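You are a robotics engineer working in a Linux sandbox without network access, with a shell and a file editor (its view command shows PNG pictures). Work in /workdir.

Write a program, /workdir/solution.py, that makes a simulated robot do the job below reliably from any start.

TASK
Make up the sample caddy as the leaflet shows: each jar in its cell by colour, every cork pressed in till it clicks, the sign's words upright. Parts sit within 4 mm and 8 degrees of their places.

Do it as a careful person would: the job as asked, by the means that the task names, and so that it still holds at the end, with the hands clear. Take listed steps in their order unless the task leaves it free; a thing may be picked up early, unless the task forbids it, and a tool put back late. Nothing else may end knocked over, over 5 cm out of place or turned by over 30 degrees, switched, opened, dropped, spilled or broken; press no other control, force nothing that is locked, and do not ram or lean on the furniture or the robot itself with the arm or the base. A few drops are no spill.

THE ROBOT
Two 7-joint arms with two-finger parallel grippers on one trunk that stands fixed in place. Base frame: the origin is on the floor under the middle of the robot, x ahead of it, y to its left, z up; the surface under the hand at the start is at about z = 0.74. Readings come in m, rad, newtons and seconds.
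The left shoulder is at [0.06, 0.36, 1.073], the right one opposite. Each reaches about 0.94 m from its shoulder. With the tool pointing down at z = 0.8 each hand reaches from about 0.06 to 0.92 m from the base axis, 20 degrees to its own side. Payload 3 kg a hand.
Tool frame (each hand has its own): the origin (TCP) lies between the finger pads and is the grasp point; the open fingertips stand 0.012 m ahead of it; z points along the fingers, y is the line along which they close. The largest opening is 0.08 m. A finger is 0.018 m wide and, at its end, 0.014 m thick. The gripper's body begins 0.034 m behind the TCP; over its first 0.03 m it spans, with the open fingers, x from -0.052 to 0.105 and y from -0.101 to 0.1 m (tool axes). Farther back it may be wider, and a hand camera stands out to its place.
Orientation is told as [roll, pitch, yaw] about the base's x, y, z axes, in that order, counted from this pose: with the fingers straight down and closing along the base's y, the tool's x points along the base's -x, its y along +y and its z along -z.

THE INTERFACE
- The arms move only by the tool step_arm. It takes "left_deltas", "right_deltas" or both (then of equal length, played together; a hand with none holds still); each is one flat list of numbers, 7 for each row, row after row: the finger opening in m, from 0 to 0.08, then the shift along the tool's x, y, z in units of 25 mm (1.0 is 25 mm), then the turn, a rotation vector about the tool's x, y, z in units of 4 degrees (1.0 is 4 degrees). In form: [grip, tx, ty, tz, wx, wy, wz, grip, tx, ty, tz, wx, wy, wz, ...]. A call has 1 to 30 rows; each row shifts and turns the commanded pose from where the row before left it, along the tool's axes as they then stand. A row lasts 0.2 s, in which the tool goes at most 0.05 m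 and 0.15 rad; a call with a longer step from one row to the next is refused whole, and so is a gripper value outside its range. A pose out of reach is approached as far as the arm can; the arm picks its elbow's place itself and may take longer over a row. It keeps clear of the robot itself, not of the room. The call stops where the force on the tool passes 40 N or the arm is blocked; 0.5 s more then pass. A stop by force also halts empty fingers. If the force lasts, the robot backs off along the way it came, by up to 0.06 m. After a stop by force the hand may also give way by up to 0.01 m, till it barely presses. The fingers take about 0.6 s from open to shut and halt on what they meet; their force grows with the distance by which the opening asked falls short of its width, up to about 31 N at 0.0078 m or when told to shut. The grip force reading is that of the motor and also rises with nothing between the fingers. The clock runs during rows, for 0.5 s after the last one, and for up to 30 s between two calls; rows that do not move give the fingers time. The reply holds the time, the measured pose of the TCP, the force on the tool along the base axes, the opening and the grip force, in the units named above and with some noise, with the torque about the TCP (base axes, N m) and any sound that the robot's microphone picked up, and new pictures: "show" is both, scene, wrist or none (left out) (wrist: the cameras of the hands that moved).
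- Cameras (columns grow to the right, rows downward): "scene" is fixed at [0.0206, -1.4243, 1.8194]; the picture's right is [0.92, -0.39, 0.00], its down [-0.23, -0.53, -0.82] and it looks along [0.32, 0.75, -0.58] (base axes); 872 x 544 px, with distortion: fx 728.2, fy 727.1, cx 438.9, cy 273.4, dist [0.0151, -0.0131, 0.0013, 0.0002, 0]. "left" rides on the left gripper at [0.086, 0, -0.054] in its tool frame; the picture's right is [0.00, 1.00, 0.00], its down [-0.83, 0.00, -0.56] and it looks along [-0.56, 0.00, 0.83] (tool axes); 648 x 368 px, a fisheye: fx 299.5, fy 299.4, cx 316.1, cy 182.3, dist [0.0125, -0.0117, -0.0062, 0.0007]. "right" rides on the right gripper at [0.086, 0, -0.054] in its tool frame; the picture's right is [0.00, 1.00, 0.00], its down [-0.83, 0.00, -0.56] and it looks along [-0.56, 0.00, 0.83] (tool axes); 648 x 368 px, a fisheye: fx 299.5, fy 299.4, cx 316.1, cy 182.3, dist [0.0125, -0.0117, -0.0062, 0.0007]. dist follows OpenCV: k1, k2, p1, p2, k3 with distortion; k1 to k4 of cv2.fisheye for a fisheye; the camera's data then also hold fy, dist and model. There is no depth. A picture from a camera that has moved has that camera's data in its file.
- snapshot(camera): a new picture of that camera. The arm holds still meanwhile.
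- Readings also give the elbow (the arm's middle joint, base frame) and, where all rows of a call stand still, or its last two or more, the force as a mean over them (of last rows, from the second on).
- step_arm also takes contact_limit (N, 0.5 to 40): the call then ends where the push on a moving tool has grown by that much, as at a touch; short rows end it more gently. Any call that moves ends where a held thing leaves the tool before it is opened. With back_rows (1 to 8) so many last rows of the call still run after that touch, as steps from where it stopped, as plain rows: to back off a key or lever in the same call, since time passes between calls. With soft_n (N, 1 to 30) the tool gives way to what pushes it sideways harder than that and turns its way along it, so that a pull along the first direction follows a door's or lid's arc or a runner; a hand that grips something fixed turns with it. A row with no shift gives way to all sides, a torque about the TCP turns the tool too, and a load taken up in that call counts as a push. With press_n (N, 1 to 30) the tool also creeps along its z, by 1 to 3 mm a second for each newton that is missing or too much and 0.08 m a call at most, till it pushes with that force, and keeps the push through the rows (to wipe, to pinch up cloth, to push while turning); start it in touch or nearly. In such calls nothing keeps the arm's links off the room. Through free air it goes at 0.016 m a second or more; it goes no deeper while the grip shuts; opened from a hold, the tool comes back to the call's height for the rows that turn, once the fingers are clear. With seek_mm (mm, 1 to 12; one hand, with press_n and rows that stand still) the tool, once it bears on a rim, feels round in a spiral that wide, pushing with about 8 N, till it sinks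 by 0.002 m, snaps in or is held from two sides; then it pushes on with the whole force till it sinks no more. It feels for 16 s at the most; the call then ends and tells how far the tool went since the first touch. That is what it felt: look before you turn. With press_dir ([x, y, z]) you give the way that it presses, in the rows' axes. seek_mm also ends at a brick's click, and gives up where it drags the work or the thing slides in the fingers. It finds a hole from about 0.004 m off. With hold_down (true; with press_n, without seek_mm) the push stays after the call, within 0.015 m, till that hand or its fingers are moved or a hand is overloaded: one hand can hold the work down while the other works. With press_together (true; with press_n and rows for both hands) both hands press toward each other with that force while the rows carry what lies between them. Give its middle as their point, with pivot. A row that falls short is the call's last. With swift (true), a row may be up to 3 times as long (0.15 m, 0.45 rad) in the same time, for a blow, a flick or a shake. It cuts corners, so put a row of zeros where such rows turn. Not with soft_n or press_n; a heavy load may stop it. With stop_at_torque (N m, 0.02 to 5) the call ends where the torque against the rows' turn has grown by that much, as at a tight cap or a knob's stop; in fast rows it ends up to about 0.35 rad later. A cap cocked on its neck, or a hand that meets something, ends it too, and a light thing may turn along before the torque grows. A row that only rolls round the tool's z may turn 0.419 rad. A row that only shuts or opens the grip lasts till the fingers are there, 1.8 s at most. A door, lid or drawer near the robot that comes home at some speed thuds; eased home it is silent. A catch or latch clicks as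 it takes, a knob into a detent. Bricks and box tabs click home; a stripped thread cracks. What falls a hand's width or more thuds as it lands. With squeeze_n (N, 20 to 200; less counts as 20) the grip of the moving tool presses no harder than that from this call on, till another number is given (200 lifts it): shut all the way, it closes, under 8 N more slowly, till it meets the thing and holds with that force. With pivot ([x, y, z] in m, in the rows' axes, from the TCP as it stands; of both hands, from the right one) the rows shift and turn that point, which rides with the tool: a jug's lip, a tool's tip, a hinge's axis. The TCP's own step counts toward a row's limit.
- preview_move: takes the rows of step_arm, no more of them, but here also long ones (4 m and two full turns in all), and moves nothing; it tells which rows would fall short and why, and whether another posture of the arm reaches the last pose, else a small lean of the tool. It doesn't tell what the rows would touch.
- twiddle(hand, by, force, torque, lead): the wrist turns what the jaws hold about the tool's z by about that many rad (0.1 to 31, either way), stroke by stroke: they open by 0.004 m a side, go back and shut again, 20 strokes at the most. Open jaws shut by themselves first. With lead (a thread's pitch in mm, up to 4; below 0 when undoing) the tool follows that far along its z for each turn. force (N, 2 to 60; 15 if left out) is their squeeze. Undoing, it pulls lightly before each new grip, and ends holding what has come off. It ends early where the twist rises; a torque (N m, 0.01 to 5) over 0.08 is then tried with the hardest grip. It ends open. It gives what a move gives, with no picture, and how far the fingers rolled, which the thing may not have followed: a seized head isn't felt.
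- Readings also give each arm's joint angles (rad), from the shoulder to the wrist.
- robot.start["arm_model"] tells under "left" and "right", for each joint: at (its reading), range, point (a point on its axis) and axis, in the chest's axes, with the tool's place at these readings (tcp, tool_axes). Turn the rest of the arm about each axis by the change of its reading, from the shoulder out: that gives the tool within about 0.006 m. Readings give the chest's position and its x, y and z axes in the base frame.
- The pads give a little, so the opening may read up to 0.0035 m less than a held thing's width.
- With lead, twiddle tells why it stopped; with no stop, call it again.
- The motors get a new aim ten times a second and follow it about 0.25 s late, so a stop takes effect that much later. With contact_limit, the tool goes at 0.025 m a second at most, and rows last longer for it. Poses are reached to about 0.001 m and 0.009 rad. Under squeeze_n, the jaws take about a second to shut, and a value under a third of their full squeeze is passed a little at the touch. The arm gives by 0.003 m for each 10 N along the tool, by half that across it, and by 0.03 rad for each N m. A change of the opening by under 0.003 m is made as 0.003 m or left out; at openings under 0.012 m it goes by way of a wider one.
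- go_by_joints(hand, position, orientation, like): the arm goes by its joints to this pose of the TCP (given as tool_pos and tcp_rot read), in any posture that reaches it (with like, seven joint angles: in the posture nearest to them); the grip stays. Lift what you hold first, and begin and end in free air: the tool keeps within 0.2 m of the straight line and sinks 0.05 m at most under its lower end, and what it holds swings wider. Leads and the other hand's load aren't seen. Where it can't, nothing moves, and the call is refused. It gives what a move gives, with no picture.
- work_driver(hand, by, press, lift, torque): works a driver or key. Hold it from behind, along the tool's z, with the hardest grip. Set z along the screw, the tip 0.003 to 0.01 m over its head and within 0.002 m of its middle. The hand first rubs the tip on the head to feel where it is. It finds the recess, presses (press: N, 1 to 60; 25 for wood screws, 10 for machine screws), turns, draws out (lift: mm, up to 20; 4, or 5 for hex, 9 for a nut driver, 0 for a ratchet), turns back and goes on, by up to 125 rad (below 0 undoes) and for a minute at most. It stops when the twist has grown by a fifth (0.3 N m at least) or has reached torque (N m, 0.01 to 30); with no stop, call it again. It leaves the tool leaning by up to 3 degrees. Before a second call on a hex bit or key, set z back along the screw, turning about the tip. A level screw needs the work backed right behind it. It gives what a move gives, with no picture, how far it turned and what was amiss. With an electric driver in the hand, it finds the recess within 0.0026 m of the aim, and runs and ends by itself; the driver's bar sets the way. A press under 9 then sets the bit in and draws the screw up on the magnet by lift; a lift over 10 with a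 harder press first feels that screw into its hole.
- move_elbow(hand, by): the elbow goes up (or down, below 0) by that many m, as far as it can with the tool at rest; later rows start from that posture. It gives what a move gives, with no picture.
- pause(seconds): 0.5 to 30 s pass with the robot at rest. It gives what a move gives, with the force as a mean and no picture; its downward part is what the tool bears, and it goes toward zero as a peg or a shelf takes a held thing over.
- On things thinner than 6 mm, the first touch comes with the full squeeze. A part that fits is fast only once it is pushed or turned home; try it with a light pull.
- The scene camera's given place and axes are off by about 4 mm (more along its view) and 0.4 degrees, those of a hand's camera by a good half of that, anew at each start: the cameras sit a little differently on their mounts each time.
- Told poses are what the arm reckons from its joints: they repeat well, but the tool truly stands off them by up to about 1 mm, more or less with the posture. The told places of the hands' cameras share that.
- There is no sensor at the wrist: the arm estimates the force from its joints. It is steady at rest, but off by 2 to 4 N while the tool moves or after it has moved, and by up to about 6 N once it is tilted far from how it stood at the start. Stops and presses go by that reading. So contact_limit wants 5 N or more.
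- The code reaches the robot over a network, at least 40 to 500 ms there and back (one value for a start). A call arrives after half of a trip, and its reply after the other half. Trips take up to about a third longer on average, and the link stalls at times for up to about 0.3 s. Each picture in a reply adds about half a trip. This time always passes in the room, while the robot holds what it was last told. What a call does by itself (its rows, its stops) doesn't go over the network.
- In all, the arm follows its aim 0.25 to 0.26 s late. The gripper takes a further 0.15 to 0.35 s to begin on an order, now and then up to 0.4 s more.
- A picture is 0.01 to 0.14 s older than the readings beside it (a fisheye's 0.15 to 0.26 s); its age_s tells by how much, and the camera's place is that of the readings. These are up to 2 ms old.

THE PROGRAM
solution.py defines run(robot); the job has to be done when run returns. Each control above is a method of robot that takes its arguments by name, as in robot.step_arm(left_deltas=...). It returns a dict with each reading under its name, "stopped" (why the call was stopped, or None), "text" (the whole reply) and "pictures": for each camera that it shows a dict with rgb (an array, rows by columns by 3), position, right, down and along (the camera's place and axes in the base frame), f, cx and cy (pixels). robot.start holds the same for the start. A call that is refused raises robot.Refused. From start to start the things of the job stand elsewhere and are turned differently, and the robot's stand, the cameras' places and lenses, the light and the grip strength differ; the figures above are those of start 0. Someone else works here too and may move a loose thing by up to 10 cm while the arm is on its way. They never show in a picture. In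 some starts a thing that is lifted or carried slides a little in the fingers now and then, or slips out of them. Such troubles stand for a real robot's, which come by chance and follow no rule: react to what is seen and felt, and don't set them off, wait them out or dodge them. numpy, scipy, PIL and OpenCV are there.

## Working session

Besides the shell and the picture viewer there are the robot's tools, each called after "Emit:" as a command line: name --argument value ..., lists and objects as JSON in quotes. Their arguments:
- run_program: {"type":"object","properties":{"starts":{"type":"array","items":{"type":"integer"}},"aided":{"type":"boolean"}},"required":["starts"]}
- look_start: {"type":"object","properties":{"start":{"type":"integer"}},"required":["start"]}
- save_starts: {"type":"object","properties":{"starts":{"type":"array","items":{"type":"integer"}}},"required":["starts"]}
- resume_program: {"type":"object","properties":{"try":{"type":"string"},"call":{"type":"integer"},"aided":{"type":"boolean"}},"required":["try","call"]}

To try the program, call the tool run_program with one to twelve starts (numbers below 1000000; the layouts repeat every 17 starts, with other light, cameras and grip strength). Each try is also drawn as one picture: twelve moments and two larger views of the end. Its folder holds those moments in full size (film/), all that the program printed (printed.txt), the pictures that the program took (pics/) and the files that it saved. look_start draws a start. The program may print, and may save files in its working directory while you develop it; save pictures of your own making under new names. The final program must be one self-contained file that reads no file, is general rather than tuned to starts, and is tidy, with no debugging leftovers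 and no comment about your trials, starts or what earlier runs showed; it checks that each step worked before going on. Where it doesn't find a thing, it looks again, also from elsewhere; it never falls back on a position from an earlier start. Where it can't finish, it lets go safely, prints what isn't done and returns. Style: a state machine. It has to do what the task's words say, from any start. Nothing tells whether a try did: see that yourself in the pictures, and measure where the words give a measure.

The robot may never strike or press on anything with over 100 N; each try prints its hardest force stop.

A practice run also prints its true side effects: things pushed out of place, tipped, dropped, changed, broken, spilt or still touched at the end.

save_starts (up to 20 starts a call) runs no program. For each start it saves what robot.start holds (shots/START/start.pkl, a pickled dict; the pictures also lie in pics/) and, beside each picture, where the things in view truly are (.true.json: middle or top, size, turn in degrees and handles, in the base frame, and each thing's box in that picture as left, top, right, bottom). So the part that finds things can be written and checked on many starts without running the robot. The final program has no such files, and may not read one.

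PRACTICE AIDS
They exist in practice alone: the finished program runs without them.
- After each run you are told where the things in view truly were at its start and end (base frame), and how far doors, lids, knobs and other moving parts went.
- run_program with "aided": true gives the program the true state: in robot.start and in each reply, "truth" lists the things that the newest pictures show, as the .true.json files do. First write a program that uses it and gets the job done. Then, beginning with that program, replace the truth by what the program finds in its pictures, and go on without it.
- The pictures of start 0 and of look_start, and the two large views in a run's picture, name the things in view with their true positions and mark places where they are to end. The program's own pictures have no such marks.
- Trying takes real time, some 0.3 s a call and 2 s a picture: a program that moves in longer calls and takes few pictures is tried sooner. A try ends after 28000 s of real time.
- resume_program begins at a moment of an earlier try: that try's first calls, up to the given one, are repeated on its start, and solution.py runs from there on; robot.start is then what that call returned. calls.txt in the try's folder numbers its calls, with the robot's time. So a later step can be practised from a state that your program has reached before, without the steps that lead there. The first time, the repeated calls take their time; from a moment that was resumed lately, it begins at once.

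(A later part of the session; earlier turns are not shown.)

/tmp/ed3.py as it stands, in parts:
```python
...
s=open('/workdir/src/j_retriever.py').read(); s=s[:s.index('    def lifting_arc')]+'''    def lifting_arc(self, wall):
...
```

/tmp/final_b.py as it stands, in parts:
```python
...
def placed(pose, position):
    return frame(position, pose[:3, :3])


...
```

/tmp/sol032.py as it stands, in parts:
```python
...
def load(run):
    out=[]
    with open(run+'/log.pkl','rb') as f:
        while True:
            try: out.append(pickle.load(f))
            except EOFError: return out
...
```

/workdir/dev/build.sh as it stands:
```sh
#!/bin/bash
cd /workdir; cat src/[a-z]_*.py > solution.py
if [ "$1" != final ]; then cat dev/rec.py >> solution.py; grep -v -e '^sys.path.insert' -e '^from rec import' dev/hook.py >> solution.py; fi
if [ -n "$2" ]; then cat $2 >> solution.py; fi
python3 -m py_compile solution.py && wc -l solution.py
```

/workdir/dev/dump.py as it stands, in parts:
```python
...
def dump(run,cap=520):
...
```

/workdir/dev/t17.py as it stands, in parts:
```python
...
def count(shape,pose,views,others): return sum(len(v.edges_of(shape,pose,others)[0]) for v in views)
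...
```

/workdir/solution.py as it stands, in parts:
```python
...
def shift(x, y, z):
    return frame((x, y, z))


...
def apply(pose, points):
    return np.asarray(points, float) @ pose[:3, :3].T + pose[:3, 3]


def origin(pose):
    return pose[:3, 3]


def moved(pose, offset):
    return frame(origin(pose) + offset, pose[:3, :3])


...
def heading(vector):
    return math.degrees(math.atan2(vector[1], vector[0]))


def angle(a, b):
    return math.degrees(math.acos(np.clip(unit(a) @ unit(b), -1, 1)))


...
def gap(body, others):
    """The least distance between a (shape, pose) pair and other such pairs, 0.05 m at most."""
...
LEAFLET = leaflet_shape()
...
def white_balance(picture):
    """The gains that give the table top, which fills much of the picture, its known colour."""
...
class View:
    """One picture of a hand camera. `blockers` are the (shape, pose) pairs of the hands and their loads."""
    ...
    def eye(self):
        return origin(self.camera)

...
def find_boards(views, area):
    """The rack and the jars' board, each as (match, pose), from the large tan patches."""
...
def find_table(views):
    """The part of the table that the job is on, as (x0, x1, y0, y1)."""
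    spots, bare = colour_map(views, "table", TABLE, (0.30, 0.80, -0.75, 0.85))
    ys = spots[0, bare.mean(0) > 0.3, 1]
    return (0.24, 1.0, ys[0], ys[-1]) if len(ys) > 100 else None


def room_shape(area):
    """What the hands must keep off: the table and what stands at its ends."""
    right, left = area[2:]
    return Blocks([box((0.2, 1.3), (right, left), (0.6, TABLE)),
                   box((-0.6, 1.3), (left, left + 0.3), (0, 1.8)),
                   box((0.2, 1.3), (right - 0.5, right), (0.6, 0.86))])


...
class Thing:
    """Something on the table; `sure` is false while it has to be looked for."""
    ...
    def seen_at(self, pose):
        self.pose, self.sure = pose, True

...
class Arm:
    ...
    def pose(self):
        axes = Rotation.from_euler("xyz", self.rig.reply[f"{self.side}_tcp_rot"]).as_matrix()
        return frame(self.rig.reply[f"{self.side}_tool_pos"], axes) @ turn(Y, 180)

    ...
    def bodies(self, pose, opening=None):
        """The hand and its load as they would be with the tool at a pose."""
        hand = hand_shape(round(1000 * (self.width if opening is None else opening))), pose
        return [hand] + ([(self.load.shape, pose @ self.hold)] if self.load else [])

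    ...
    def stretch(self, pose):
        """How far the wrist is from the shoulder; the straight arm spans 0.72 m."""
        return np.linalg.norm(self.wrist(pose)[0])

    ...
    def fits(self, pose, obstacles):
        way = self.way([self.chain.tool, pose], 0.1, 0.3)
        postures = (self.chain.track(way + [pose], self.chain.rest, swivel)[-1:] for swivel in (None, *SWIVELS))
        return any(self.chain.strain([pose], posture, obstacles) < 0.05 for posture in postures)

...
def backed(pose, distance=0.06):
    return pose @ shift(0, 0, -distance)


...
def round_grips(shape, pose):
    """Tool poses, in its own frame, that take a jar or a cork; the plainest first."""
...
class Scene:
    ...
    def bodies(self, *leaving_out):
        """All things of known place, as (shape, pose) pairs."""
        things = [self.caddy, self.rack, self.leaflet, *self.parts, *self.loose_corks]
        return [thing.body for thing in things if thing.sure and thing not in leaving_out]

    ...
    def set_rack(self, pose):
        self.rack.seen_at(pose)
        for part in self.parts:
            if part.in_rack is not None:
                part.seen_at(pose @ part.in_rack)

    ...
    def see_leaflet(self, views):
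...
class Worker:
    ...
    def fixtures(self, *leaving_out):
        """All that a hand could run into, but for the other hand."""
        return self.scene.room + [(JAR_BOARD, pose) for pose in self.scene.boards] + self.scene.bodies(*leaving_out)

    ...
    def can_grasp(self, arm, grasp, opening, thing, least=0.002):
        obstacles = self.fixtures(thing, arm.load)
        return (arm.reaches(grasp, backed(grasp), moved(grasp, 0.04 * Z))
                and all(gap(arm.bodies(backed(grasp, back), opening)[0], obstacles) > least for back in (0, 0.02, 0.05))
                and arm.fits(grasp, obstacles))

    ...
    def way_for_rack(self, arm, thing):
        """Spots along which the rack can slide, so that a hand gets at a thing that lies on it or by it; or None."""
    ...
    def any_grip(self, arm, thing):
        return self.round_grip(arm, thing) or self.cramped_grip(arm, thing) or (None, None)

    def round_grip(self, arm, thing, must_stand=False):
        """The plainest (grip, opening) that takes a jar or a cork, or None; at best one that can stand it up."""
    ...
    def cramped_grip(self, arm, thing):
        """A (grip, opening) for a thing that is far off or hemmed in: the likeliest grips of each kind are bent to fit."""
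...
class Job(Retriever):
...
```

```bash
cd /workdir; sed -n 1040,1094p solution.py; sed -n 1126,1150p solution.py; grep -n "def can_grasp" -A16 solution.py; grep -n "def fixtures" -A12 solution.py; grep -n "^class Rig\|^class Job\|^class Hand\|^class [A-Z]" solution.py; sed -n 2215,2275p solution.py; ls shots | tr '\n' ' '
```

```text
            raise Trouble(self.reply["stopped"])
        for arm, route in routes.items():
            if np.linalg.norm(origin(arm.pose) - origin(route[-1])) > 0.025:
                raise Trouble(f"the {arm.side} hand fell short of its aim")
        return views


class Arm:
    """One arm: its readings, the pose it was last told (`aim`), and what it holds.

    `hold` is the load's pose in the tool frame.
    """

    def __init__(self, rig, side):
        self.rig, self.side = rig, side
        self.outward = 1 if side == "left" else -1
        chest = frame(rig.reply["chest position"], np.transpose(rig.reply["chest axes"]))
        self.chain = Chain(rig.reply["arm_model"][side], chest)
        self.shoulder = self.chain.points[0]
        self.aim, self.opening = self.pose, 0.08
        self.mount, self.gains = np.eye(4), white_balance(rig.reply["pictures"][side])
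        self.load, self.hold, self.held_width = None, None, None
        self.first_view = View(rig.reply["pictures"][side], self.mount, self.gains, [])
        self.camera_in_tool = inverse(self.pose) @ self.first_view.told

    @property
    def pose(self):
        axes = Rotation.from_euler("xyz", self.rig.reply[f"{self.side}_tcp_rot"]).as_matrix()
        return frame(self.rig.reply[f"{self.side}_tool_pos"], axes) @ turn(Y, 180)

    @property
    def joints(self):
        return np.array(self.rig.reply[f"{self.side}_joint angles"])

    @property
    def width(self):
        return self.rig.reply[f"{self.side}_gripper_width"]

    @property
    def hand(self):
        return hand_shape(round(1000 * self.width)), self.pose

    def bodies(self, pose, opening=None):
        """The hand and its load as they would be with the tool at a pose."""
        hand = hand_shape(round(1000 * (self.width if opening is None else opening))), pose
        return [hand] + ([(self.load.shape, pose @ self.hold)] if self.load else [])

    def imagined_view(self, pose, blockers):
        view = copy.copy(self.first_view)
        view.camera, view.blockers = pose @ self.camera_in_tool, self.bodies(pose) + blockers
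        return view

    # ---- reach

    def attitude(self, pose):
        way = self.way(route)
        joints = self.chain.solve(route[0], self.chain.solve(route[0], self.joints), swivel)
        return self.chain.strain(way, self.chain.track(way, joints), obstacles)

    def effort(self, pose):
        return np.linalg.norm(self.attitude(pose) - self.attitude(self.aim))

    # ---- moves

    def way(self, route, step=0.04, swing=0.125):
        """A pose for each row, straight from the first pose of the route through the others."""
        poses = []
        for start, end in zip(route, route[1:]):
            before, after = (np.r_[origin(pose), self.attitude(pose)] for pose in (start, end))
            change = after - before
            count = math.ceil(max(np.linalg.norm(change[:3]) / step, np.linalg.norm(change[3:]) / swing, 0.1))
            for x, y, z, swing_x, swing_y, yaw in np.linspace(before, after, count + 1)[1:]:
                poses.append(frame((x, y, z), rotation((swing_x, swing_y, 0)) @ rotation(Z * yaw)) @ turn(Y, 180))
        return poses

    def rows(self, way):
        steps = [inverse(before) @ after for before, after in zip([self.aim] + way, way)]
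        opening = 0.0 if self.load else min(self.opening, 0.08)
        return [float(value) for step in steps for value in
                (opening, *origin(step) / 0.025, *np.degrees(rotation_vector(step[:3, :3])) / 4)]
1636:    def can_grasp(self, arm, grasp, opening, thing, least=0.002):
1637-        obstacles = self.fixtures(thing, arm.load)
1638-        return (arm.reaches(grasp, backed(grasp), moved(grasp, 0.04 * Z))
1639-                and all(gap(arm.bodies(backed(grasp, back), opening)[0], obstacles) > least for back in (0, 0.02, 0.05))
1640-                and arm.fits(grasp, obstacles))
1641-
1642-    def close_on(self, arm, thing, grasp, widths):
1643-        """Goes from nearby onto the grasp and shuts the fingers."""
1644-        opening = arm.opening
1645-        arm.go(backed(grasp, 0.03))
1646-        there = arm.creep(grasp)
1647-        if there:
1648-            arm.jaws(0.0)
1649-        if not there or not widths[0] < arm.width < widths[1]:
1650-            arm.jaws(opening)
1651-            arm.go(backed(arm.aim))
1652-            raise thing.missed("did not come between the fingers")
1526:    def fixtures(self, *leaving_out):
1527-        """All that a hand could run into, but for the other hand."""
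1528-        return self.scene.room + [(JAR_BOARD, pose) for pose in self.scene.boards] + self.scene.bodies(*leaving_out)
1529-
1530-    def obstacles(self, arm):
1531-        return self.fixtures(arm.load) + [self.rig.other(arm).hand]
1532-
1533-    def arch(self, arm, target, floors):
1534-        """A route up, across and down, no higher than the things in between ask for."""
1535-        obstacles = self.obstacles(arm)
1536-        for floor in floors:
1537-            tops = [moved(pose, Z * max(0, floor - lowest(arm.bodies(pose)))) for pose in (arm.aim, target)]
1538-            room = [min(gap(body, obstacles) for body in arm.bodies(pose)) for pose in tops[:1] + arm.way(tops, 0.02)]
147:class Blocks:
177:class Plate(Blocks):
203:class Figure(Blocks):
223:class Lathe:
450:class View:
915:class Trouble(Exception):
919:class Thing:
942:class Chain:
993:class Rig:
1047:class Arm:
1339:class Stage(enum.Enum):
1346:class Part(Thing):
1364:class Scene:
1516:class Worker:
2003:class Retriever(Worker):
2191:class State(enum.Enum):
2222:class Job(Retriever):
    RETURN_RACK = enum.auto()
    RECOVER = enum.auto()
    GIVE_UP = enum.auto()
    FINISH = enum.auto()
    END = enum.auto()


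class Job(Retriever):
    WORK_SPOT = (0.40, 0.02)
    THIN_WALL, THICK_WALL = -0.060, 0.0525
    DROOP = 0.01  # How far the caddy's free side may hang down while it is carried by one wall.
    RACK_WITHIN = 0.845
    PATIENCE = 10
    TIME_LIMIT = 3000

    def __init__(self, robot):
        super().__init__(robot)
        self.part, self.arm = None, self.right
        self.rack_trail, self.surveys = [], 0
        self.resume, self.troubles, self.given_up = None, collections.Counter(), set()

    def run(self):
        state = State.SURVEY
        while state is not State.END:
            try:
                state = getattr(self, state.name.lower())()
            except Trouble as trouble:
                state = self.after(trouble, state)

    def after(self, trouble, state):
        """The state that follows a trouble."""
        if state in (State.SURVEY, State.DRAW_CADDY, State.BRING_CADDY, State.CALIBRATE):
            self.resume = State.SURVEY
        elif state in (State.FETCH_RACK, State.LIFT_SIGN, State.RETURN_RACK):
            self.resume = state
        elif state is not State.RECOVER:
            self.resume = State.CHOOSE
        self.troubles[self.resume, self.part] += 1
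        if self.troubles[self.resume, self.part] <= self.PATIENCE:
            return State.RECOVER
        print(f"Giving up: {trouble}.")
        return State.GIVE_UP if self.resume is State.CHOOSE and state is not State.GIVE_UP else State.FINISH

    def holder(self, thing):
        return next((arm for arm in self.rig.arms if arm.load is thing), None)

    def idle_arm(self, point):
        """Of the hands that are empty, the one whose shoulder is nearest to a point."""
        return min(self.rig.arms, key=lambda arm: (arm.load is not None, np.linalg.norm(arm.shoulder - point)))

    def look_for(self, spot):
        """Two looks at a spot, by an empty hand."""
        arm = self.idle_arm(spot)
        self.make_room(arm)
        arm.opening = 0.08
        return self.look_about(arm, spot)

    def usual_arms(self, thing):
        """Jars stand on the left and all else on the right."""
        return (self.left, self.right) if thing.shape is JAR else (self.right, self.left)

0 1 10 11 12 13 14 15 16 2 3 4 5 6 7 8 9 
```

```bash
cd /workdir; sed -n 942,1012p solution.py; sed -n 1516,1526p solution.py; grep -n "\.room\b" solution.py; awk '/    def survey/,/    def draw_caddy/' solution.py | head -60
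```

```text
class Chain:
    """An arm's joints, as the robot describes them. The third joint's angle is called the swivel."""

    # Balls that cover the forearm: how far each lies from the elbow toward the wrist, and their radii.
    SHARES, RADII = np.array([0, 0.5, 1]), np.array([0.13, 0.105, 0.09])

    def __init__(self, model, chest):
        self.points, self.axes = apply(chest, model["point"]), unit(model["axis"]) @ chest[:3, :3].T
        self.rest, (self.low, self.high) = np.array(model["at"]), np.transpose(model["range"])
        self.tool = chest @ frame(model["tcp"], np.transpose(model["tool_axes"]))

    def forward(self, joints):
        """The tool's pose, and a point and a direction for each joint's axis."""
        pose, points, axes = np.eye(4), [], []
        for point, axis, change in zip(self.points, self.axes, joints - self.rest):
            points.append(apply(pose, point))
            axes.append(pose[:3, :3] @ axis)
            swing = rotation(axis * change)
            pose = pose @ frame(point - swing @ point, swing)
        return pose @ self.tool, np.array(points), np.array(axes)

    def solve(self, target, joints, swivel=None, rounds=8):
        """The joints that reach a pose by the least change, with a given swivel if any."""
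        for _ in range(rounds):
            pose, points, axes = self.forward(joints)
            miss = np.r_[origin(target) - origin(pose), rotation_vector(target[:3, :3] @ pose[:3, :3].T)]
            slopes = np.hstack([np.cross(axes, origin(pose) - points), axes]).T
            if swivel is not None:
                slopes, miss = np.vstack([slopes, np.eye(7)[2]]), np.r_[miss, swivel - joints[2]]
            if abs(miss).max() < 0.001:
                break
            change = slopes.T @ np.linalg.solve(slopes @ slopes.T + 1e-4 * np.eye(len(miss)), miss)
            joints = joints + change / max(1, abs(change).max() / 0.4)
        return joints

    def track(self, way, joints, swivel=None):
        return [joints := self.solve(pose, joints, swivel, 3) for pose in way]

    def strain(self, way, postures, obstacles):
        """Zero while the arm gets to each pose with its forearm free and its joints at ease; 1 is too much."""
        poses, points, _ = map(np.array, zip(*map(self.forward, postures)))
        postures = np.array(postures)
        balls = (points[:, 3:4] + self.SHARES[:, None] * (points[:, 4:5] - points[:, 3:4])).reshape(-1, 3)
        overlap = max((self.RADII - shape.distance(apply(inverse(pose), balls)).reshape(-1, 3)).max()
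                      for shape, pose in obstacles)
        spare = np.minimum(postures - self.low, self.high - postures).min()
        miss = np.linalg.norm(poses[:, :3, 3] - np.array(way)[:, :3, 3], axis=1).max()
        return (max(0, overlap / 0.02) + np.clip(1 - spare / 0.15, 0, 3) / 3 + max(0, miss / 0.015 - 0.2)
                + np.clip(abs(postures[:, 2]).max() - 0.7, 0, 0.5))


class Rig:
    """Both arms, the robot's latest reply, and whether a click has been heard."""

    def __init__(self, robot):
        self.robot, self.reply = robot, robot.start
        self.left, self.right = Arm(self, "left"), Arm(self, "right")
        self.arms = (self.left, self.right)
        self.clicked = False

    def other(self, arm):
        return self.left if arm is self.right else self.right

    def call(self, control, ways, **options):
        """Makes one call that takes arms along their ways, and takes note of what came of it."""
        try:
            self.reply = control(**options)
        except self.robot.Refused as refusal:
            raise Trouble(str(refusal)) from refusal
        self.clicked |= any(sound in self.reply["text"].partition("heard:")[2] for sound in ("snap", "click"))
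        for arm, way in ways.items():
class Worker:
    """The moves, looks and grips that the job is made of."""

    def __init__(self, robot):
        self.rig, self.scene = Rig(robot), Scene()
        self.left, self.right = self.rig.arms
        self.rack_grips = 0

    # ---- moving about

    def fixtures(self, *leaving_out):
1379:        self.loose_corks, self.room, self.boards = [], [], []
1528:        return self.scene.room + [(JAR_BOARD, pose) for pose in self.scene.boards] + self.scene.bodies(*leaving_out)
2292:        scene.room = [(room_shape(scene.area), np.eye(4))]
    def survey(self):
        scene = self.scene
        scene.overview = views = self.look_over(self.surveys)
        self.surveys += 1
        scene.area = find_table(views)
        if scene.area is None:
            raise Trouble("the table is not seen")
        (rack_score, rack), (board_score, board) = find_boards(views, scene.area)
        caddy_score, caddy = find_caddy(views, scene.area)
        if rack_score < 0.45 or caddy_score < 0.55:
            raise Trouble("the caddy or the rack is not seen")
        scene.set_rack(rack)
        scene.set_caddy(caddy)
        self.rack_trail = [origin(rack)]
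        scene.room = [(room_shape(scene.area), np.eye(4))]
        scene.see_leaflet(views)
        scene.boards = [board] if board_score > 0.4 else []
        for jar in scene.jars.values():
            scene.see_jar(jar, views)
        return State.BRING_CADDY

    def work_place(self):
        """A free place for the caddy near the middle, not close under a shoulder and well away from jars that lie."""
        scene = self.scene
        for room in ((0.08, 0.125), (0.072, 0.108)):
            spots = free_spots(scene.overview, (0.30, 0.56, -0.36, 0.36), room, self.WORK_SPOT)
            if len(spots):
                cost = np.linalg.norm(spots[:, :2] - self.WORK_SPOT, axis=1)
                for arm in self.rig.arms:
                    cost += 3 * np.maximum(0, 0.39 - np.linalg.norm((spots - arm.shoulder)[:, :2], axis=1))
                for jar in scene.jars.values():
                    if jar.sure and angle(jar.pose[:3, 2], Z) > 40:
                        cost += 2 * np.maximum(0, 0.14 - CADDY.distance(apply(turn(Z, 90), jar.centre - spots)))
                return frame(spots[cost.argmin()]) @ turn(Z, -90)
        raise Trouble("there is no room for the caddy")

    def caddy_grip(self, wall, goal):
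        """The best (arm, grip) on one of the caddy's long walls that can take it to a goal, or None."""
        caddy, options = self.scene.caddy, []
        for arm, flip, tilt in itertools.product(self.rig.arms, (0, 180), (0, 15, -15)):
            grip = face_grip((0.008, wall, CADDY_TOP - 0.008), flip, tilt)
            if arm.reaches(goal @ grip) and self.can_grasp(arm, caddy.pose @ grip, 0.05, caddy):
                options.append((-abs(tilt) - 100 * max(0.68, arm.stretch(caddy.pose @ grip))
                                - 0.01 * abs(arm.wrist_turn(goal @ grip)), (arm, grip)))
        return best(options)[1] if options else None

    def take_caddy(self, arm, grip):
        caddy = self.scene.caddy
        self.make_room(arm)
        arm.opening = 0.05
        self.scene.see_caddy(self.fly(arm, backed(caddy.pose @ grip, 0.09), look=True))
        self.close_on(arm, caddy, caddy.pose @ grip, (0.006, 0.028))

    def draw_caddy(self):
```

```bash
cd /workdir; for n in 364 365 366 367 368 369 370 371 372 373 374 375 376 377 378 379 380 381 382 383 384 385 386 387 388 389 390 391 392 393 394 395 396 397 398 399 400 401 402 403 404 405 406 407 408 409 410; do f=runs/035_start231/pics/${n}_right.json; [ -f $f ] && python3 -c "
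import json;d=json.load(open('$f'));print($n,[round(v,3) for v in d['position']],[round(v,2) for v in d['along']])"; done; sed -n 364,425p runs/035_start231/calls.txt | awk '{printf "%s:%s ", $1,$2}'
```

```text
364 [0.31, -0.013, 0.969] [0.43, 0.36, -0.83]
365 [0.811, -0.316, 0.906] [0.47, -0.57, -0.68]
366 [0.813, -0.423, 0.906] [0.48, 0.55, -0.68]
369 [0.799, -0.257, 0.967] [0.56, -0.48, -0.68]
370 [0.795, -0.48, 0.967] [0.57, 0.46, -0.68]
371 [0.557, -0.159, 0.934] [0.51, -0.23, -0.83]
372 [0.589, -0.27, 0.934] [0.32, 0.46, -0.83]
374 [0.526, -0.146, 0.999] [0.52, -0.23, -0.82]
376 [0.569, -0.298, 1.0] [0.32, 0.47, -0.82]
377 [0.812, -0.316, 0.905] [0.46, -0.57, -0.68]
378 [0.812, -0.422, 0.904] [0.48, 0.55, -0.68]
381 [0.798, -0.257, 0.968] [0.55, -0.48, -0.68]
382 [0.794, -0.479, 0.967] [0.57, 0.46, -0.68]
383 [0.693, -0.377, 0.934] [0.38, -0.41, -0.83]
384 [0.668, -0.47, 0.934] [0.56, -0.07, -0.83]
386 [0.671, -0.354, 1.0] [0.39, -0.41, -0.83]
387 [0.651, -0.51, 1.0] [0.48, 0.3, -0.83]
388 [0.813, -0.314, 0.905] [0.46, -0.57, -0.68]
390 [0.812, -0.422, 0.905] [0.48, 0.55, -0.68]
392 [0.798, -0.256, 0.967] [0.56, -0.48, -0.68]
393 [0.795, -0.479, 0.967] [0.57, 0.46, -0.68]
394 [0.813, -0.314, 0.905] [0.47, -0.57, -0.67]
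395 [0.811, -0.422, 0.905] [0.48, 0.55, -0.68]
398 [0.798, -0.257, 0.966] [0.56, -0.48, -0.68]
399 [0.794, -0.479, 0.967] [0.57, 0.46, -0.68]
400 [0.813, -0.313, 0.905] [0.47, -0.57, -0.67]
401 [0.811, -0.422, 0.905] [0.48, 0.55, -0.68]
403 [0.797, -0.256, 0.966] [0.56, -0.48, -0.67]
404 [0.794, -0.479, 0.967] [0.57, 0.47, -0.68]
405 [0.813, -0.314, 0.904] [0.46, -0.57, -0.68]
407 [0.812, -0.422, 0.905] [0.48, 0.55, -0.68]
409 [0.798, -0.258, 0.967] [0.56, -0.48, -0.67]
410 [0.795, -0.48, 0.968] [0.57, 0.46, -0.68]
364:1185.1 365:1189.3 366:1193.5 367:1208.1 368:1212.8 369:1224.3 370:1228.6 371:1229.6 372:1231.4 373:1232.6 374:1234.6 375:1236.1 376:1237.5 377:1238.9 378:1243.1 379:1244.0 380:1244.8 381:1245.6 382:1248.0 383:1249.1 384:1250.1 385:1254.0 386:1257.4 387:1260.7 388:1265.0 389:1266.2 390:1267.0 391:1267.8 392:1268.6 393:1270.6 394:1271.8 395:1273.0 396:1274.1 397:1276.0 398:1277.2 399:1278.2 400:1283.5 401:1287.1 402:1291.7 403:1296.1 404:1297.0 405:1298.8 406:1300.0 407:1303.3 408:1305.4 409:1306.2 410:1307.4 411:1309.0 412:1312.3 
```

```bash
cd /workdir; grep -n "def room_shape" -A12 solution.py; cat > /tmp/reach.py <<'E'
import sys,pickle,time,numpy as np,importlib.util
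spec=importlib.util.spec_from_file_location('s',sys.argv[1]);s=importlib.util.module_from_spec(spec);spec.loader.exec_module(s)
class R:
    start=pickle.load(open('/workdir/shots/10/start.pkl','rb'))
    class Refused(Exception):pass
j=s.Job(R); arm=j.right
print(arm.shoulder)
j.scene.area=(0.2,1.0,-0.6,0.6)
j.scene.room=[(s.room_shape(j.scene.area),np.eye(4))]
for x in (0.907,0.918,0.928,0.938):
    t=s.Thing('cork',s.CORK,s.shift(x,-0.371,s.TABLE))
    t0=time.time()
    gs=s.round_grips(s.CORK,t.pose)
    st=[arm.stretch(t.pose@g) for g in gs]
    r=j.round_grip(arm,t); c=j.cramped_grip(arm,t)
    print(x,round(min(st),4),r is not None,c is not None, c and round(arm.stretch(t.pose@c[0]),4), c and round(s.angle((t.pose@c[0])[:3,2],-s.Z)),round(time.time()-t0,1))
E
python3 /tmp/reach.py solution.py
```

```text
744:def room_shape(area):
745-    """What the hands must keep off: the table and what stands at its ends."""
746-    right, left = area[2:]
747-    return Blocks([box((0.2, 1.3), (right, left), (0.6, TABLE)),
748-                   box((-0.6, 1.3), (left, left + 0.3), (0, 1.8)),
749-                   box((0.2, 1.3), (right - 0.5, right), (0.6, 0.86))])
750-
751-
752-def find_leaflet(views, area, behind, others):
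753-    """The leaflet leans back on its easel; its foot is the white band beyond x = behind."""
754-    spots, white = colour_map(views, "white", TABLE + 0.004, (behind, behind + 0.06, area[2] + 0.1, area[3] - 0.1))
755-    band = (white > 0.5).sum(0) >= 2
756-    band &= np.convolve(band, np.ones(16))[:len(band)] > 10
[ 0.060144 -0.359976  1.073   ]
0.907 0.6785 True True 0.7077 21 3.1
0.918 0.6888 True True 0.7032 30 3.5
0.928 0.6982 True True 0.7076 31 3.4
0.938 0.7076 False True 0.7078 40 3.7
```

```bash
cd /workdir; sed -n 1685,1713p solution.py; cat > /tmp/reach2.py <<'E'
import sys,pickle,time,json,glob,numpy as np,importlib.util
from PIL import Image
spec=importlib.util.spec_from_file_location('s',sys.argv[1]);s=importlib.util.module_from_spec(spec);spec.loader.exec_module(s)
class R:
    start=pickle.load(open('/workdir/shots/10/start.pkl','rb'))
    class Refused(Exception):pass
D='/workdir/runs/035_start231/pics/'
def pic(f):
    d=json.load(open(f[:-4]+'.json')); d['rgb']=np.array(Image.open(f).convert('RGB')); return d
fs=sorted(glob.glob(D+'*.png'))
print([f.split('/')[-1] for f in fs[:14]])
g={side:s.white_balance(pic([f for f in fs if side in f][0])) for side in('left','right')}
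def view(f): return s.View(pic(f),np.eye(4),g['left' if 'left' in f else 'right'],[])
first=[view(f) for f in fs[:12] if 'scene' not in f]
area=s.find_table(first);print('area',area)
vs=[view(D+f'{n}_right.png') for n in (371,372,374,376,383,384,386,387,369,370)]
(rs,rack),(bs,board)=s.find_boards(vs,area);print(rs,s.origin(rack),s.heading(rack[:3,0]))
(rs0,rack0),(bs,board)=s.find_boards(first,area);print(rs0,s.origin(rack0))
j=s.Job(R);j.scene.area=area;j.scene.set_rack(rack0);j.scene.see_leaflet(first);print('leaflet',j.scene.leaflet.sure,s.origin(j.scene.leaflet.pose))
pickle.dump((area,rack,rack0,j.scene.leaflet.pose),open('/tmp/s231.pkl','wb'))
E
python3 /tmp/reach2.py solution.py
```

```text
        if not slid or np.linalg.norm(origin(rack.pose) - spots[-1]) > 0.015:
            raise Trouble("the rack does not slide")

    def way_for_rack(self, arm, thing):
        """Spots along which the rack can slide, so that a hand gets at a thing that lies on it or by it; or None."""
        scene, start = self.scene, self.scene.rack.pose
        aboard = scene.on_rack(thing)
        others = [(JAR_BOARD, pose) for pose in scene.boards]
        others += [each.body for each in (scene.caddy, scene.leaflet, *scene.jars.values(), *scene.loose_corks, thing)
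                   if each.sure and not scene.on_rack(each)]
        least = [min(0.003, gap(scene.rack.body, [other]) - 0.001) for other in others]
        shifts = [(x, y) for x in (0, -0.04, -0.05, -0.07, -0.10, -0.14) for y in np.arange(-4, 5) * 0.04]
        shifts.sort(key=lambda each: math.hypot(each[0] + 0.08 * aboard, each[1]))
        try:
            scene.set_rack(moved(start, -Z))
            grip, opening = (None, None) if aboard else self.any_grip(arm, thing)
            for x, y in (each for each in shifts if (each[0] if aboard else any(each) and grip is not None)):
                trail = [origin(start) + y * Y, origin(start) + (x, y, 0)]
                swept = [placed(start, spot) for leg in zip([origin(start)] + trail, trail) for spot in np.linspace(*leg, 6)]
                scene.set_rack(swept[-1])
                if (apply(swept[-1], RACK.skin)[:, 1].min() > scene.area[2] - 0.03
                        and all(gap((RACK, pose), [other]) > room for pose in swept for other, room in zip(others, least))
                        and (aboard or self.can_grasp(arm, thing.pose @ grip, opening, thing, 0.005))):
                    return trail
        finally:
            scene.set_rack(start)
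        return None

    def any_grip(self, arm, thing):
['000_left.png', '000_right.png', '000_scene.png', '001_left.png', '001_right.png', '002_left.png', '002_right.png', '004_left.png', '004_right.png', '005_left.png', '005_right.png', '009_right.png', '021_right.png', '023_right.png']
area (0.24, 1.0, np.float64(-0.6099999999999999), np.float64(0.6400000000000012))
0.8043546948180436 [ 0.77184137 -0.26359896  0.748     ] -90.78062505266274
0.7399361279864188 [ 0.83787579 -0.22376107  0.748     ]
leaflet True [0.86768423 0.22620998 0.74      ]
```

```bash
cd /workdir; cat > /tmp/reach3.py <<'E'
import sys,pickle,time,numpy as np,importlib.util
spec=importlib.util.spec_from_file_location('s',sys.argv[1]);s=importlib.util.module_from_spec(spec);spec.loader.exec_module(s)
class R:
    start=pickle.load(open('/workdir/shots/10/start.pkl','rb'))
    class Refused(Exception):pass
area,rack,rack0,leaf=pickle.load(open('/tmp/s231.pkl','rb'))
j=s.Job(R); arm=j.right; sc=j.scene
sc.area=area; sc.room=[(s.room_shape(area),np.eye(4))]
for d in sc.dividers+[sc.sign]: d.in_rack=None
sc.set_rack(rack); sc.leaflet.seen_at(leaf)
print('spoon',s.origin(sc.spoon.pose), 'leaflet y',s.apply(leaf,s.LEAFLET.skin).min(0),s.apply(leaf,s.LEAFLET.skin).max(0))
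t=s.Thing('cork',s.CORK,s.shift(0.928,-0.371,s.TABLE))
t0=time.time()
r=j.round_grip(arm,t); c=j.cramped_grip(arm,t); print(r is not None,c is not None,time.time()-t0)
tr=j.way_for_rack(arm,t); print(tr,time.time()-t0)
sc.set_rack(s.moved(rack,-s.Z)); g,o=j.any_grip(arm,t); print('free grip',g is not None)
if g is not None:
    P=t.pose@g; print(P.round(2), arm.stretch(P))
    for x in (0,-0.04,-0.07,-0.1,-0.14):
        row=[]
        for y in np.arange(-4,5)*0.04:
            sc.set_rack(s.moved(rack,(x,y,0))); row.append(int(j.can_grasp(arm,P,o,t,0.005)))
        print(x,row)
E
python3 /tmp/reach3.py solution.py; sed -n 1660,1686p solution.py
```

```text
spoon [ 0.7198024  -0.41290384  0.748     ] leaflet y [ 0.86768423 -0.19378996  0.62263211] [1.28581639 0.22642616 1.11083799]
False False 5.949358224868774
None 6.323393106460571
free grip True
[[ 0.72 -0.34  0.6   0.93]
 [-0.26 -0.94 -0.22 -0.37]
 [ 0.64  0.   -0.77  0.76]
 [ 0.    0.    0.    1.  ]] 0.703220198172932
0 [0, 0, 0, 0, 0, 0, 0, 0, 0]
-0.04 [0, 0, 0, 0, 0, 0, 0, 0, 0]
-0.07 [0, 0, 0, 0, 0, 0, 0, 0, 0]
-0.1 [0, 0, 0, 0, 0, 0, 0, 0, 0]
-0.14 [0, 0, 0, 0, 0, 0, 0, 0, 0]
        scene.see_rack(self.fly(arm, backed(thing.pose @ grip), look=True))
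        self.close_on(arm, thing, thing.pose @ grip, widths)

    def draw_out(self, arm, height):
        arm.load.in_rack = None
        if not arm.creep(moved(arm.aim, height * Z), 15):
            raise Trouble(f"the {arm.load.name} does not come free")

    def slide_rack(self, spots):
        """Slides the rack from spot to spot, by its front divider if that is in it, or else by a rail."""
        arm, scene, rack = self.right, self.scene, self.scene.rack
        self.free(arm)
        if scene.dividers[1].in_rack is not None:
            self.take_from_rack(scene.dividers[1], face_grip((0, 0, 0.033), 180), PLATE_WIDTHS)
        else:
            holds = [face_grip((x, y, 0.0135), 180) for x in (0, 0.05, -0.05) for y in (-0.135, -0.09)]
            holds = [grip for grip in holds if self.can_grasp(arm, rack.pose @ grip, 0.032, rack)] or holds
            self.rack_grips += 1
            self.take_from_rack(rack, holds[(self.rack_grips - 1) % len(holds)], (0.012, 0.022))
            self.rack_grips -= 1
        arm.take(rack, inverse(arm.pose) @ rack.pose)
        slid = all(arm.creep(moved(arm.aim, (spot - origin(rack.pose)) * (1, 1, 0)), 20) for spot in spots)
        scene.set_rack(levelled(rack.pose, BOARD))
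        arm.release(0.032)
        scene.see_rack(arm.go(backed(arm.aim), look=True))
        if not slid or np.linalg.norm(origin(rack.pose) - spots[-1]) > 0.015:
            raise Trouble("the rack does not slide")
```

```bash
cd /workdir; cat >> /tmp/reach3.py <<'E'
    sc.set_rack(s.moved(rack,-s.Z))
    print('gap free',[s.gap(arm.bodies(s.backed(P,b),o)[0],j.fixtures(t)) for b in (0,0.02,0.05)])
    for x in (0,-0.04,-0.07,-0.1,-0.14):
        row=[]
        for y in np.arange(-4,5)*0.04:
            sc.set_rack(s.moved(rack,(x,y,0))); row.append(int(j.can_grasp(arm,P,o,t)))
        print(x,row)
    sc.set_rack(rack)
    for b in j.fixtures(t): print(type(b[0]).__name__, s.origin(b[1]).round(3), round(min(s.gap(arm.bodies(s.backed(P,k),o)[0],[b]) for k in (0,0.02,0.05)),4), arm.fits(P,[b]))
E
sed -i 's/^r=j.round_grip(arm,t); c=.*$//' /tmp/reach3.py; python3 /tmp/reach3.py solution.py
```

```text
spoon [ 0.7198024  -0.41290384  0.748     ] leaflet y [ 0.86768423 -0.19378996  0.62263211] [1.28581639 0.22642616 1.11083799]
None 0.5596823692321777
free grip True
[[ 0.72 -0.34  0.6   0.93]
 [-0.26 -0.94 -0.22 -0.37]
 [ 0.64  0.   -0.77  0.76]
 [ 0.    0.    0.    1.  ]] 0.703220198172932
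0 [0, 0, 0, 0, 0, 0, 0, 0, 0]
-0.04 [0, 0, 0, 0, 0, 0, 0, 0, 0]
-0.07 [0, 0, 0, 0, 0, 0, 0, 0, 0]
-0.1 [0, 0, 0, 0, 0, 0, 0, 0, 0]
-0.14 [0, 0, 0, 0, 0, 0, 0, 0, 0]
gap free [np.float64(0.004122378195393295), np.float64(0.019443267057772884), np.float64(0.04242460035134221)]
0 [1, 1, 1, 1, 0, 0, 0, 1, 1]
-0.04 [1, 1, 1, 1, 1, 0, 1, 1, 1]
-0.07 [1, 1, 1, 1, 1, 1, 1, 1, 1]
-0.1 [1, 1, 1, 1, 1, 1, 1, 1, 1]
-0.14 [1, 1, 1, 1, 1, 1, 1, 1, 1]
Blocks [0. 0. 0.] 0.0041 True
Blocks [ 0.772 -0.264  0.748] 0.0472 True
Blocks [0.868 0.226 0.74 ] 0.05 True
Lathe [ 0.72  -0.413  0.748] 0.0432 False
```

```bash
cd /workdir; f=$(grep -l "def way_for_rack" src/*.py); python3 - "$f" <<'E'
import sys
p=sys.argv[1]; t=open(p).read()
a="""            grip, opening = (None, None) if aboard else self.any_grip(arm, thing)
            for x, y in (each"""
b="""            grip, opening = (None, None) if aboard else self.any_grip(arm, thing)
            roomy = grip is not None and self.can_grasp(arm, thing.pose @ grip, opening, thing, 0.005)
            margin = 0.005 if roomy else 0.002
            for x, y in (each"""
assert t.count(a)==1; t=t.replace(a,b)
a="and (aboard or self.can_grasp(arm, thing.pose @ grip, opening, thing, 0.005))):"
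assert t.count(a)==1; t=t.replace(a,"and (aboard or self.can_grasp(arm, thing.pose @ grip, opening, thing, margin))):")
open(p,'w').write(t)
E
bash dev/build.sh final; diff /tmp/final_b.py solution.py; cat > /tmp/reach4.py <<'E'
exec(open('/tmp/reach3.py').read().split("t0=time.time()")[0])
tr=j.way_for_rack(arm,t); print(tr)
sc.set_rack(s.placed(rack,tr[-1])); print('grip after slide',j.round_grip(arm,t) is not None)
E
python3 /tmp/reach4.py solution.py; python3 -m pyflakes solution.py 2>&1 | head -3; cp solution.py /tmp/final_c.py; cp -r src src_v10
```

```text
2717 solution.py
1700a1701,1702
>             roomy = grip is not None and self.can_grasp(arm, thing.pose @ grip, opening, thing, 0.005)
>             margin = 0.005 if roomy else 0.002
1707c1709
<                         and (aboard or self.can_grasp(arm, thing.pose @ grip, opening, thing, 0.005))):
---
>                         and (aboard or self.can_grasp(arm, thing.pose @ grip, opening, thing, margin))):
spoon [ 0.7198024  -0.41290384  0.748     ] leaflet y [ 0.86768423 -0.19378996  0.62263211] [1.28581639 0.22642616 1.11083799]
[array([ 0.77184137, -0.30359896,  0.748     ]), array([ 0.77184137, -0.30359896,  0.748     ])]
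grip after slide True
python3.13: No module named pyflakes
```

Emit:
run_program --starts '[248,221,222,223,224,225]'

```text
start 248: the program ran to its end; ended at 943 s after 400 calls; force stops 0; side effects: none; picture: runs/036_start248/film.png
truly, at the start (base frame, m): sample caddy middle [0.721, 0.005, 0.762], turned -98.0 degrees; long divider middle [0.791, -0.222, 0.768], turned -90.0 degrees; short divider middle [0.746, -0.222, 0.768], turned -90.0 degrees; short divider middle [0.701, -0.222, 0.768], turned -90.0 degrees; sample jar middle [0.58, 0.273, 0.778], turned -90.0 degrees; sample jar middle [0.771, 0.376, 0.778], turned 26.0 degrees; sample jar middle [0.587, 0.384, 0.778], turned -150.0 degrees; sample jar middle [0.777, 0.238, 0.778], turned 67.0 degrees; sample jar middle [0.609, 0.204, 0.778], turned 20.0 degrees; sample jar middle [0.751, 0.308, 0.778], turned -90.0 degrees; sample spoon middle [0.786, -0.372, 0.802], turned -90.0 degrees; header sign middle [0.836, -0.222, 0.805], turned -90.0 degrees; cork stopper middle [0.926, -0.236, 0.751], turned -51.0 degrees; cork stopper middle [0.775, -0.436, 0.755], turned -140.0 degrees; cork stopper middle [0.907, -0.324, 0.751], turned 38.0 degrees; cork stopper middle [0.729, -0.336, 0.759], turned -3.0 degrees
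truly, at the end (base frame, m): sample caddy middle [0.401, 0.019, 0.762], turned -90.0 degrees; long divider middle [0.393, 0.035, 0.774], turned -90.0 degrees; short divider middle [0.393, 0.01, 0.774], turned 180.0 degrees; short divider middle [0.393, 0.059, 0.774], turned 180.0 degrees; sample jar middle [0.419, 0.085, 0.784], turned -91.0 degrees; sample jar middle [0.418, 0.035, 0.784], turned 25.0 degrees; sample jar middle [0.418, -0.013, 0.784], turned -146.0 degrees; sample jar middle [0.37, 0.085, 0.784], turned 71.0 degrees; sample jar middle [0.369, 0.035, 0.784], turned 19.0 degrees; sample jar middle [0.369, -0.013, 0.784], turned -91.0 degrees; sample spoon middle [0.393, -0.061, 0.808], turned -90.0 degrees; header sign middle [0.458, 0.035, 0.811], turned -90.0 degrees; cork stopper middle [0.37, 0.085, 0.816], turned -6.0 degrees; cork stopper middle [0.369, -0.013, 0.816], turned -116.0 degrees; cork stopper middle [0.369, 0.035, 0.816], turned -13.0 degrees; cork stopper middle [0.418, 0.035, 0.816], turned 12.0 degrees

start 221: the program ran to its end; ended at 1032 s after 380 calls; force stops 0; side effects: none; picture: runs/036_start221/film.png
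truly, at the start (base frame, m): sample caddy middle [0.655, -0.043, 0.762], turned 12.0 degrees; long divider middle [0.791, -0.272, 0.768], turned -90.0 degrees; short divider middle [0.746, -0.272, 0.768], turned -90.0 degrees; short divider middle [0.701, -0.272, 0.768], turned -90.0 degrees; sample jar middle [0.624, 0.237, 0.778], turned -80.0 degrees; sample jar middle [0.709, 0.365, 0.778], turned 70.0 degrees; sample jar middle [0.61, 0.387, 0.778], turned -141.0 degrees; sample jar middle [0.736, 0.165, 0.778], turned -15.0 degrees; sample jar middle [0.535, 0.061, 0.761], turned 175.0 degrees; sample jar middle [0.751, 0.258, 0.778], turned -90.0 degrees; sample spoon middle [0.786, -0.422, 0.802], turned -90.0 degrees; header sign middle [0.836, -0.272, 0.805], turned -90.0 degrees; cork stopper middle [0.411, -0.384, 0.751], turned 25.0 degrees; cork stopper middle [0.894, -0.285, 0.756], turned 64.0 degrees; cork stopper middle [0.458, -0.023, 0.751], turned -99.0 degrees; cork stopper middle [0.819, -0.081, 0.751], turned 173.0 degrees
truly, at the end (base frame, m): sample caddy middle [0.405, -0.175, 0.762], turned -90.0 degrees; long divider middle [0.398, -0.158, 0.774], turned -90.0 degrees; short divider middle [0.398, -0.183, 0.774], turned 180.0 degrees; short divider middle [0.398, -0.134, 0.774], turned 180.0 degrees; sample jar middle [0.423, -0.109, 0.784], turned -80.0 degrees; sample jar middle [0.424, -0.159, 0.784], turned 69.0 degrees; sample jar middle [0.423, -0.207, 0.784], turned -140.0 degrees; sample jar middle [0.375, -0.108, 0.784], turned -15.0 degrees; sample jar middle [0.374, -0.158, 0.784], turned -100.0 degrees; sample jar middle [0.375, -0.208, 0.784], turned -92.0 degrees; sample spoon middle [0.397, -0.255, 0.808],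 turned -90.0 degrees; header sign middle [0.461, -0.158, 0.811], turned -90.0 degrees; cork stopper middle [0.375, -0.208, 0.816], turned 26.0 degrees; cork stopper middle [0.375, -0.108, 0.816], turned -129.0 degrees; cork stopper middle [0.424, -0.159, 0.816], turned -68.0 degrees; cork stopper middle [0.423, -0.207, 0.816], turned -172.0 degrees

start 222: the program ran to its end; ended at 854 s after 372 calls; force stops 0; side effects: none; picture: runs/036_start222/film.png
truly, at the start (base frame, m): sample caddy middle [0.742, 0.166, 0.762], turned -177.0 degrees; long divider middle [0.791, -0.122, 0.768], turned -90.0 degrees; short divider middle [0.746, -0.122, 0.768], turned -90.0 degrees; short divider middle [0.701, -0.122, 0.768], turned -90.0 degrees; sample jar middle [0.642, 0.433, 0.778], turned -96.0 degrees; sample jar middle [0.762, 0.548, 0.778], turned 139.0 degrees; sample jar middle [0.563, 0.452, 0.778], turned 89.0 degrees; sample jar middle [0.787, 0.329, 0.778], turned -117.0 degrees; sample jar middle [0.696, 0.297, 0.778], turned 157.0 degrees; sample jar middle [0.808, 0.435, 0.778], turned -173.0 degrees; sample spoon middle [0.786, -0.272, 0.802], turned -90.0 degrees; header sign middle [0.836, -0.122, 0.805], turned -90.0 degrees; cork stopper middle [0.525, 0.185, 0.751], turned 129.0 degrees; cork stopper middle [0.795, 0.056, 0.751], turned 59.0 degrees; cork stopper middle [0.656, -0.35, 0.756], turned 171.0 degrees; cork stopper middle [0.654, 0.041, 0.751], turned 127.0 degrees
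truly, at the end (base frame, m): sample caddy middle [0.4, 0.021, 0.762], turned -90.0 degrees; long divider middle [0.393, 0.037, 0.774], turned -90.0 degrees; short divider middle [0.393, 0.012, 0.774], turned 179.0 degrees; short divider middle [0.393, 0.061, 0.774], turned 180.0 degrees; sample jar middle [0.418, 0.087, 0.784], turned -96.0 degrees; sample jar middle [0.418, 0.035, 0.784], turned 157.0 degrees; sample jar middle [0.418, -0.012, 0.784], turned 89.0 degrees; sample jar middle [0.369, 0.086, 0.784], turned -114.0 degrees; sample jar middle [0.369, 0.037, 0.784], turned 158.0 degrees; sample jar middle [0.37, -0.013, 0.784], turned -175.0 degrees; sample spoon middle [0.392, -0.059, 0.808], turned -90.0 degrees; header sign middle [0.457, 0.037, 0.811], turned -90.0 degrees; cork stopper middle [0.418, 0.035, 0.816], turned 130.0 degrees; cork stopper middle [0.37, -0.013, 0.816], turned 11.0 degrees; cork stopper middle [0.369, 0.037, 0.816], turned -80.0 degrees; cork stopper middle [0.418, -0.012, 0.816], turned 127.0 degrees

start 223: the program ran to its end; ended at 804 s after 335 calls; force stops 0; side effects: none; picture: runs/036_start223/film.png
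truly, at the start (base frame, m): sample caddy middle [0.662, 0.06, 0.762], turned 152.0 degrees; long divider middle [0.791, -0.172, 0.768], turned -90.0 degrees; short divider middle [0.746, -0.172, 0.768], turned -90.0 degrees; short divider middle [0.701, -0.172, 0.768], turned -90.0 degrees; sample jar middle [0.57, 0.373, 0.778], turned 122.0 degrees; sample jar middle [0.821, 0.401, 0.778], turned 174.0 degrees; sample jar middle [0.641, 0.448, 0.778], turned -90.0 degrees; sample jar middle [0.795, 0.268, 0.778], turned 177.0 degrees; sample jar middle [0.667, 0.215, 0.778], turned 78.0 degrees; sample jar middle [0.748, 0.333, 0.778], turned 79.0 degrees; sample spoon middle [0.786, -0.322, 0.802], turned -90.0 degrees; header sign middle [0.836, -0.172, 0.805], turned -90.0 degrees; cork stopper middle [0.394, -0.05, 0.751], turned 69.0 degrees; cork stopper middle [0.482, -0.058, 0.751], turned 15.0 degrees; cork stopper middle [0.68, -0.368, 0.759], turned 34.0 degrees; cork stopper middle [0.541, -0.302, 0.759], turned 156.0 degrees
truly, at the end (base frame, m): sample caddy middle [0.4, 0.099, 0.762], turned -90.0 degrees; long divider middle [0.392, 0.115, 0.774], turned -90.0 degrees; short divider middle [0.393, 0.09, 0.774], turned -180.0 degrees; short divider middle [0.393, 0.139, 0.774], turned -180.0 degrees; sample jar middle [0.418, 0.164, 0.784], turned 122.0 degrees; sample jar middle [0.418, 0.115, 0.784], turned 173.0 degrees; sample jar middle [0.418, 0.066, 0.784], turned -90.0 degrees; sample jar middle [0.368, 0.165, 0.784], turned 177.0 degrees; sample jar middle [0.368, 0.116, 0.784], turned 78.0 degrees; sample jar middle [0.369, 0.066, 0.784], turned 80.0 degrees; sample spoon middle [0.393, 0.019, 0.808], turned -91.0 degrees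; header sign middle [0.455, 0.115, 0.811], turned -90.0 degrees; cork stopper middle [0.368, 0.165, 0.816], turned 67.0 degrees; cork stopper middle [0.418, 0.066, 0.816], turned 14.0 degrees; cork stopper middle [0.418, 0.164, 0.816], turned 33.0 degrees; cork stopper middle [0.368, 0.116, 0.816], turned 155.0 degrees

start 224: the program ran to its end; ended at 901 s after 364 calls; force stops 0; side effects: none; picture: runs/036_start224/film.png
truly, at the start (base frame, m): sample caddy middle [0.746, 0.068, 0.762], turned -90.0 degrees; long divider middle [0.841, -0.172, 0.768], turned -90.0 degrees; short divider middle [0.796, -0.172, 0.768], turned -90.0 degrees; short divider middle [0.751, -0.172, 0.768], turned -90.0 degrees; sample jar middle [0.601, 0.3, 0.778], turned -156.0 degrees; sample jar middle [0.832, 0.408, 0.778], turned -32.0 degrees; sample jar middle [0.606, 0.407, 0.778], turned 59.0 degrees; sample jar middle [0.785, 0.21, 0.778], turned 33.0 degrees; sample jar middle [0.62, 0.225, 0.778], turned -146.0 degrees; sample jar middle [0.826, 0.296, 0.778], turned -149.0 degrees; sample spoon middle [0.836, -0.322, 0.802], turned -90.0 degrees; header sign middle [0.886, -0.172, 0.805], turned -90.0 degrees; cork stopper middle [0.637, 0.077, 0.751], turned 49.0 degrees; cork stopper middle [0.893, -0.395, 0.751], turned 105.0 degrees; cork stopper middle [0.704, -0.348, 0.759], turned -79.0 degrees; cork stopper middle [0.677, -0.074, 0.759], turned -165.0 degrees
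truly, at the end (base frame, m): sample caddy middle [0.4, 0.022, 0.762], turned -90.0 degrees; long divider middle [0.392, 0.038, 0.774], turned -90.0 degrees; short divider middle [0.392, 0.013, 0.774], turned -180.0 degrees; short divider middle [0.392, 0.062, 0.774], turned 180.0 degrees; sample jar middle [0.417, 0.086, 0.784], turned -156.0 degrees; sample jar middle [0.418, 0.038, 0.784], turned -32.0 degrees; sample jar middle [0.417, -0.011, 0.784], turned 60.0 degrees; sample jar middle [0.369, 0.087, 0.784], turned 32.0 degrees; sample jar middle [0.369, 0.039, 0.784], turned -146.0 degrees; sample jar middle [0.368, -0.011, 0.784], turned -148.0 degrees; sample spoon middle [0.392, -0.058, 0.808], turned -90.0 degrees; header sign middle [0.455, 0.038, 0.811], turned -90.0 degrees; cork stopper middle [0.417, -0.011, 0.816], turned 49.0 degrees; cork stopper middle [0.368, -0.011, 0.816], turned 135.0 degrees; cork stopper middle [0.369, 0.039, 0.816], turned -79.0 degrees; cork stopper middle [0.417, 0.086, 0.816], turned -167.0 degrees

start 225: the program ran to its end; ended at 1098 s after 397 calls; force stops 2, the hardest at 40 N; side effects: none; picture: runs/036_start225/film.png
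truly, at the start (base frame, m): sample caddy middle [0.763, 0.049, 0.762], turned 167.0 degrees; long divider middle [0.841, -0.172, 0.768], turned -90.0 degrees; short divider middle [0.796, -0.172, 0.768], turned -90.0 degrees; short divider middle [0.751, -0.172, 0.768], turned -90.0 degrees; sample jar middle [0.634, 0.38, 0.778], turned -81.0 degrees; sample jar middle [0.809, 0.474, 0.778], turned 23.0 degrees; sample jar middle [0.727, 0.555, 0.761], turned 171.0 degrees; sample jar middle [0.801, 0.268, 0.778], turned -90.0 degrees; sample jar middle [0.594, 0.266, 0.778], turned -113.0 degrees; sample jar middle [0.821, 0.38, 0.778], turned 34.0 degrees; sample spoon middle [0.836, -0.322, 0.802], turned -90.0 degrees; header sign middle [0.886, -0.172, 0.805], turned -90.0 degrees; cork stopper middle [0.42, -0.154, 0.751], turned -174.0 degrees; cork stopper middle [0.551, -0.003, 0.751], turned 147.0 degrees; cork stopper middle [0.892, -0.368, 0.759], turned -153.0 degrees; cork stopper middle [0.655, -0.111, 0.759], turned 50.0 degrees
truly, at the end (base frame, m): sample caddy middle [0.401, 0.019, 0.762], turned -90.0 degrees; long divider middle [0.393, 0.036, 0.774], turned -90.0 degrees; short divider middle [0.393, 0.011, 0.774], turned -180.0 degrees; short divider middle [0.393, 0.06, 0.774], turned -180.0 degrees; sample jar middle [0.417, 0.086, 0.784], turned -81.0 degrees; sample jar middle [0.418, 0.036, 0.784], turned 27.0 degrees; sample jar middle [0.419, -0.013, 0.784], turned -78.0 degrees; sample jar middle [0.369, 0.085, 0.784], turned -90.0 degrees; sample jar middle [0.371, 0.036, 0.784], turned -33.0 degrees; sample jar middle [0.368, -0.015, 0.784], turned 35.0 degrees; sample spoon middle [0.393, -0.061, 0.808], turned -90.0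 degrees; header sign middle [0.455, 0.036, 0.811], turned -90.0 degrees; cork stopper middle [0.419, -0.013, 0.816], turned -174.0 degrees; cork stopper middle [0.418, 0.036, 0.816], turned 147.0 degrees; cork stopper middle [0.368, -0.015, 0.816], turned -151.0 degrees; cork stopper middle [0.417, 0.086, 0.816], turned 50.0 degrees
```

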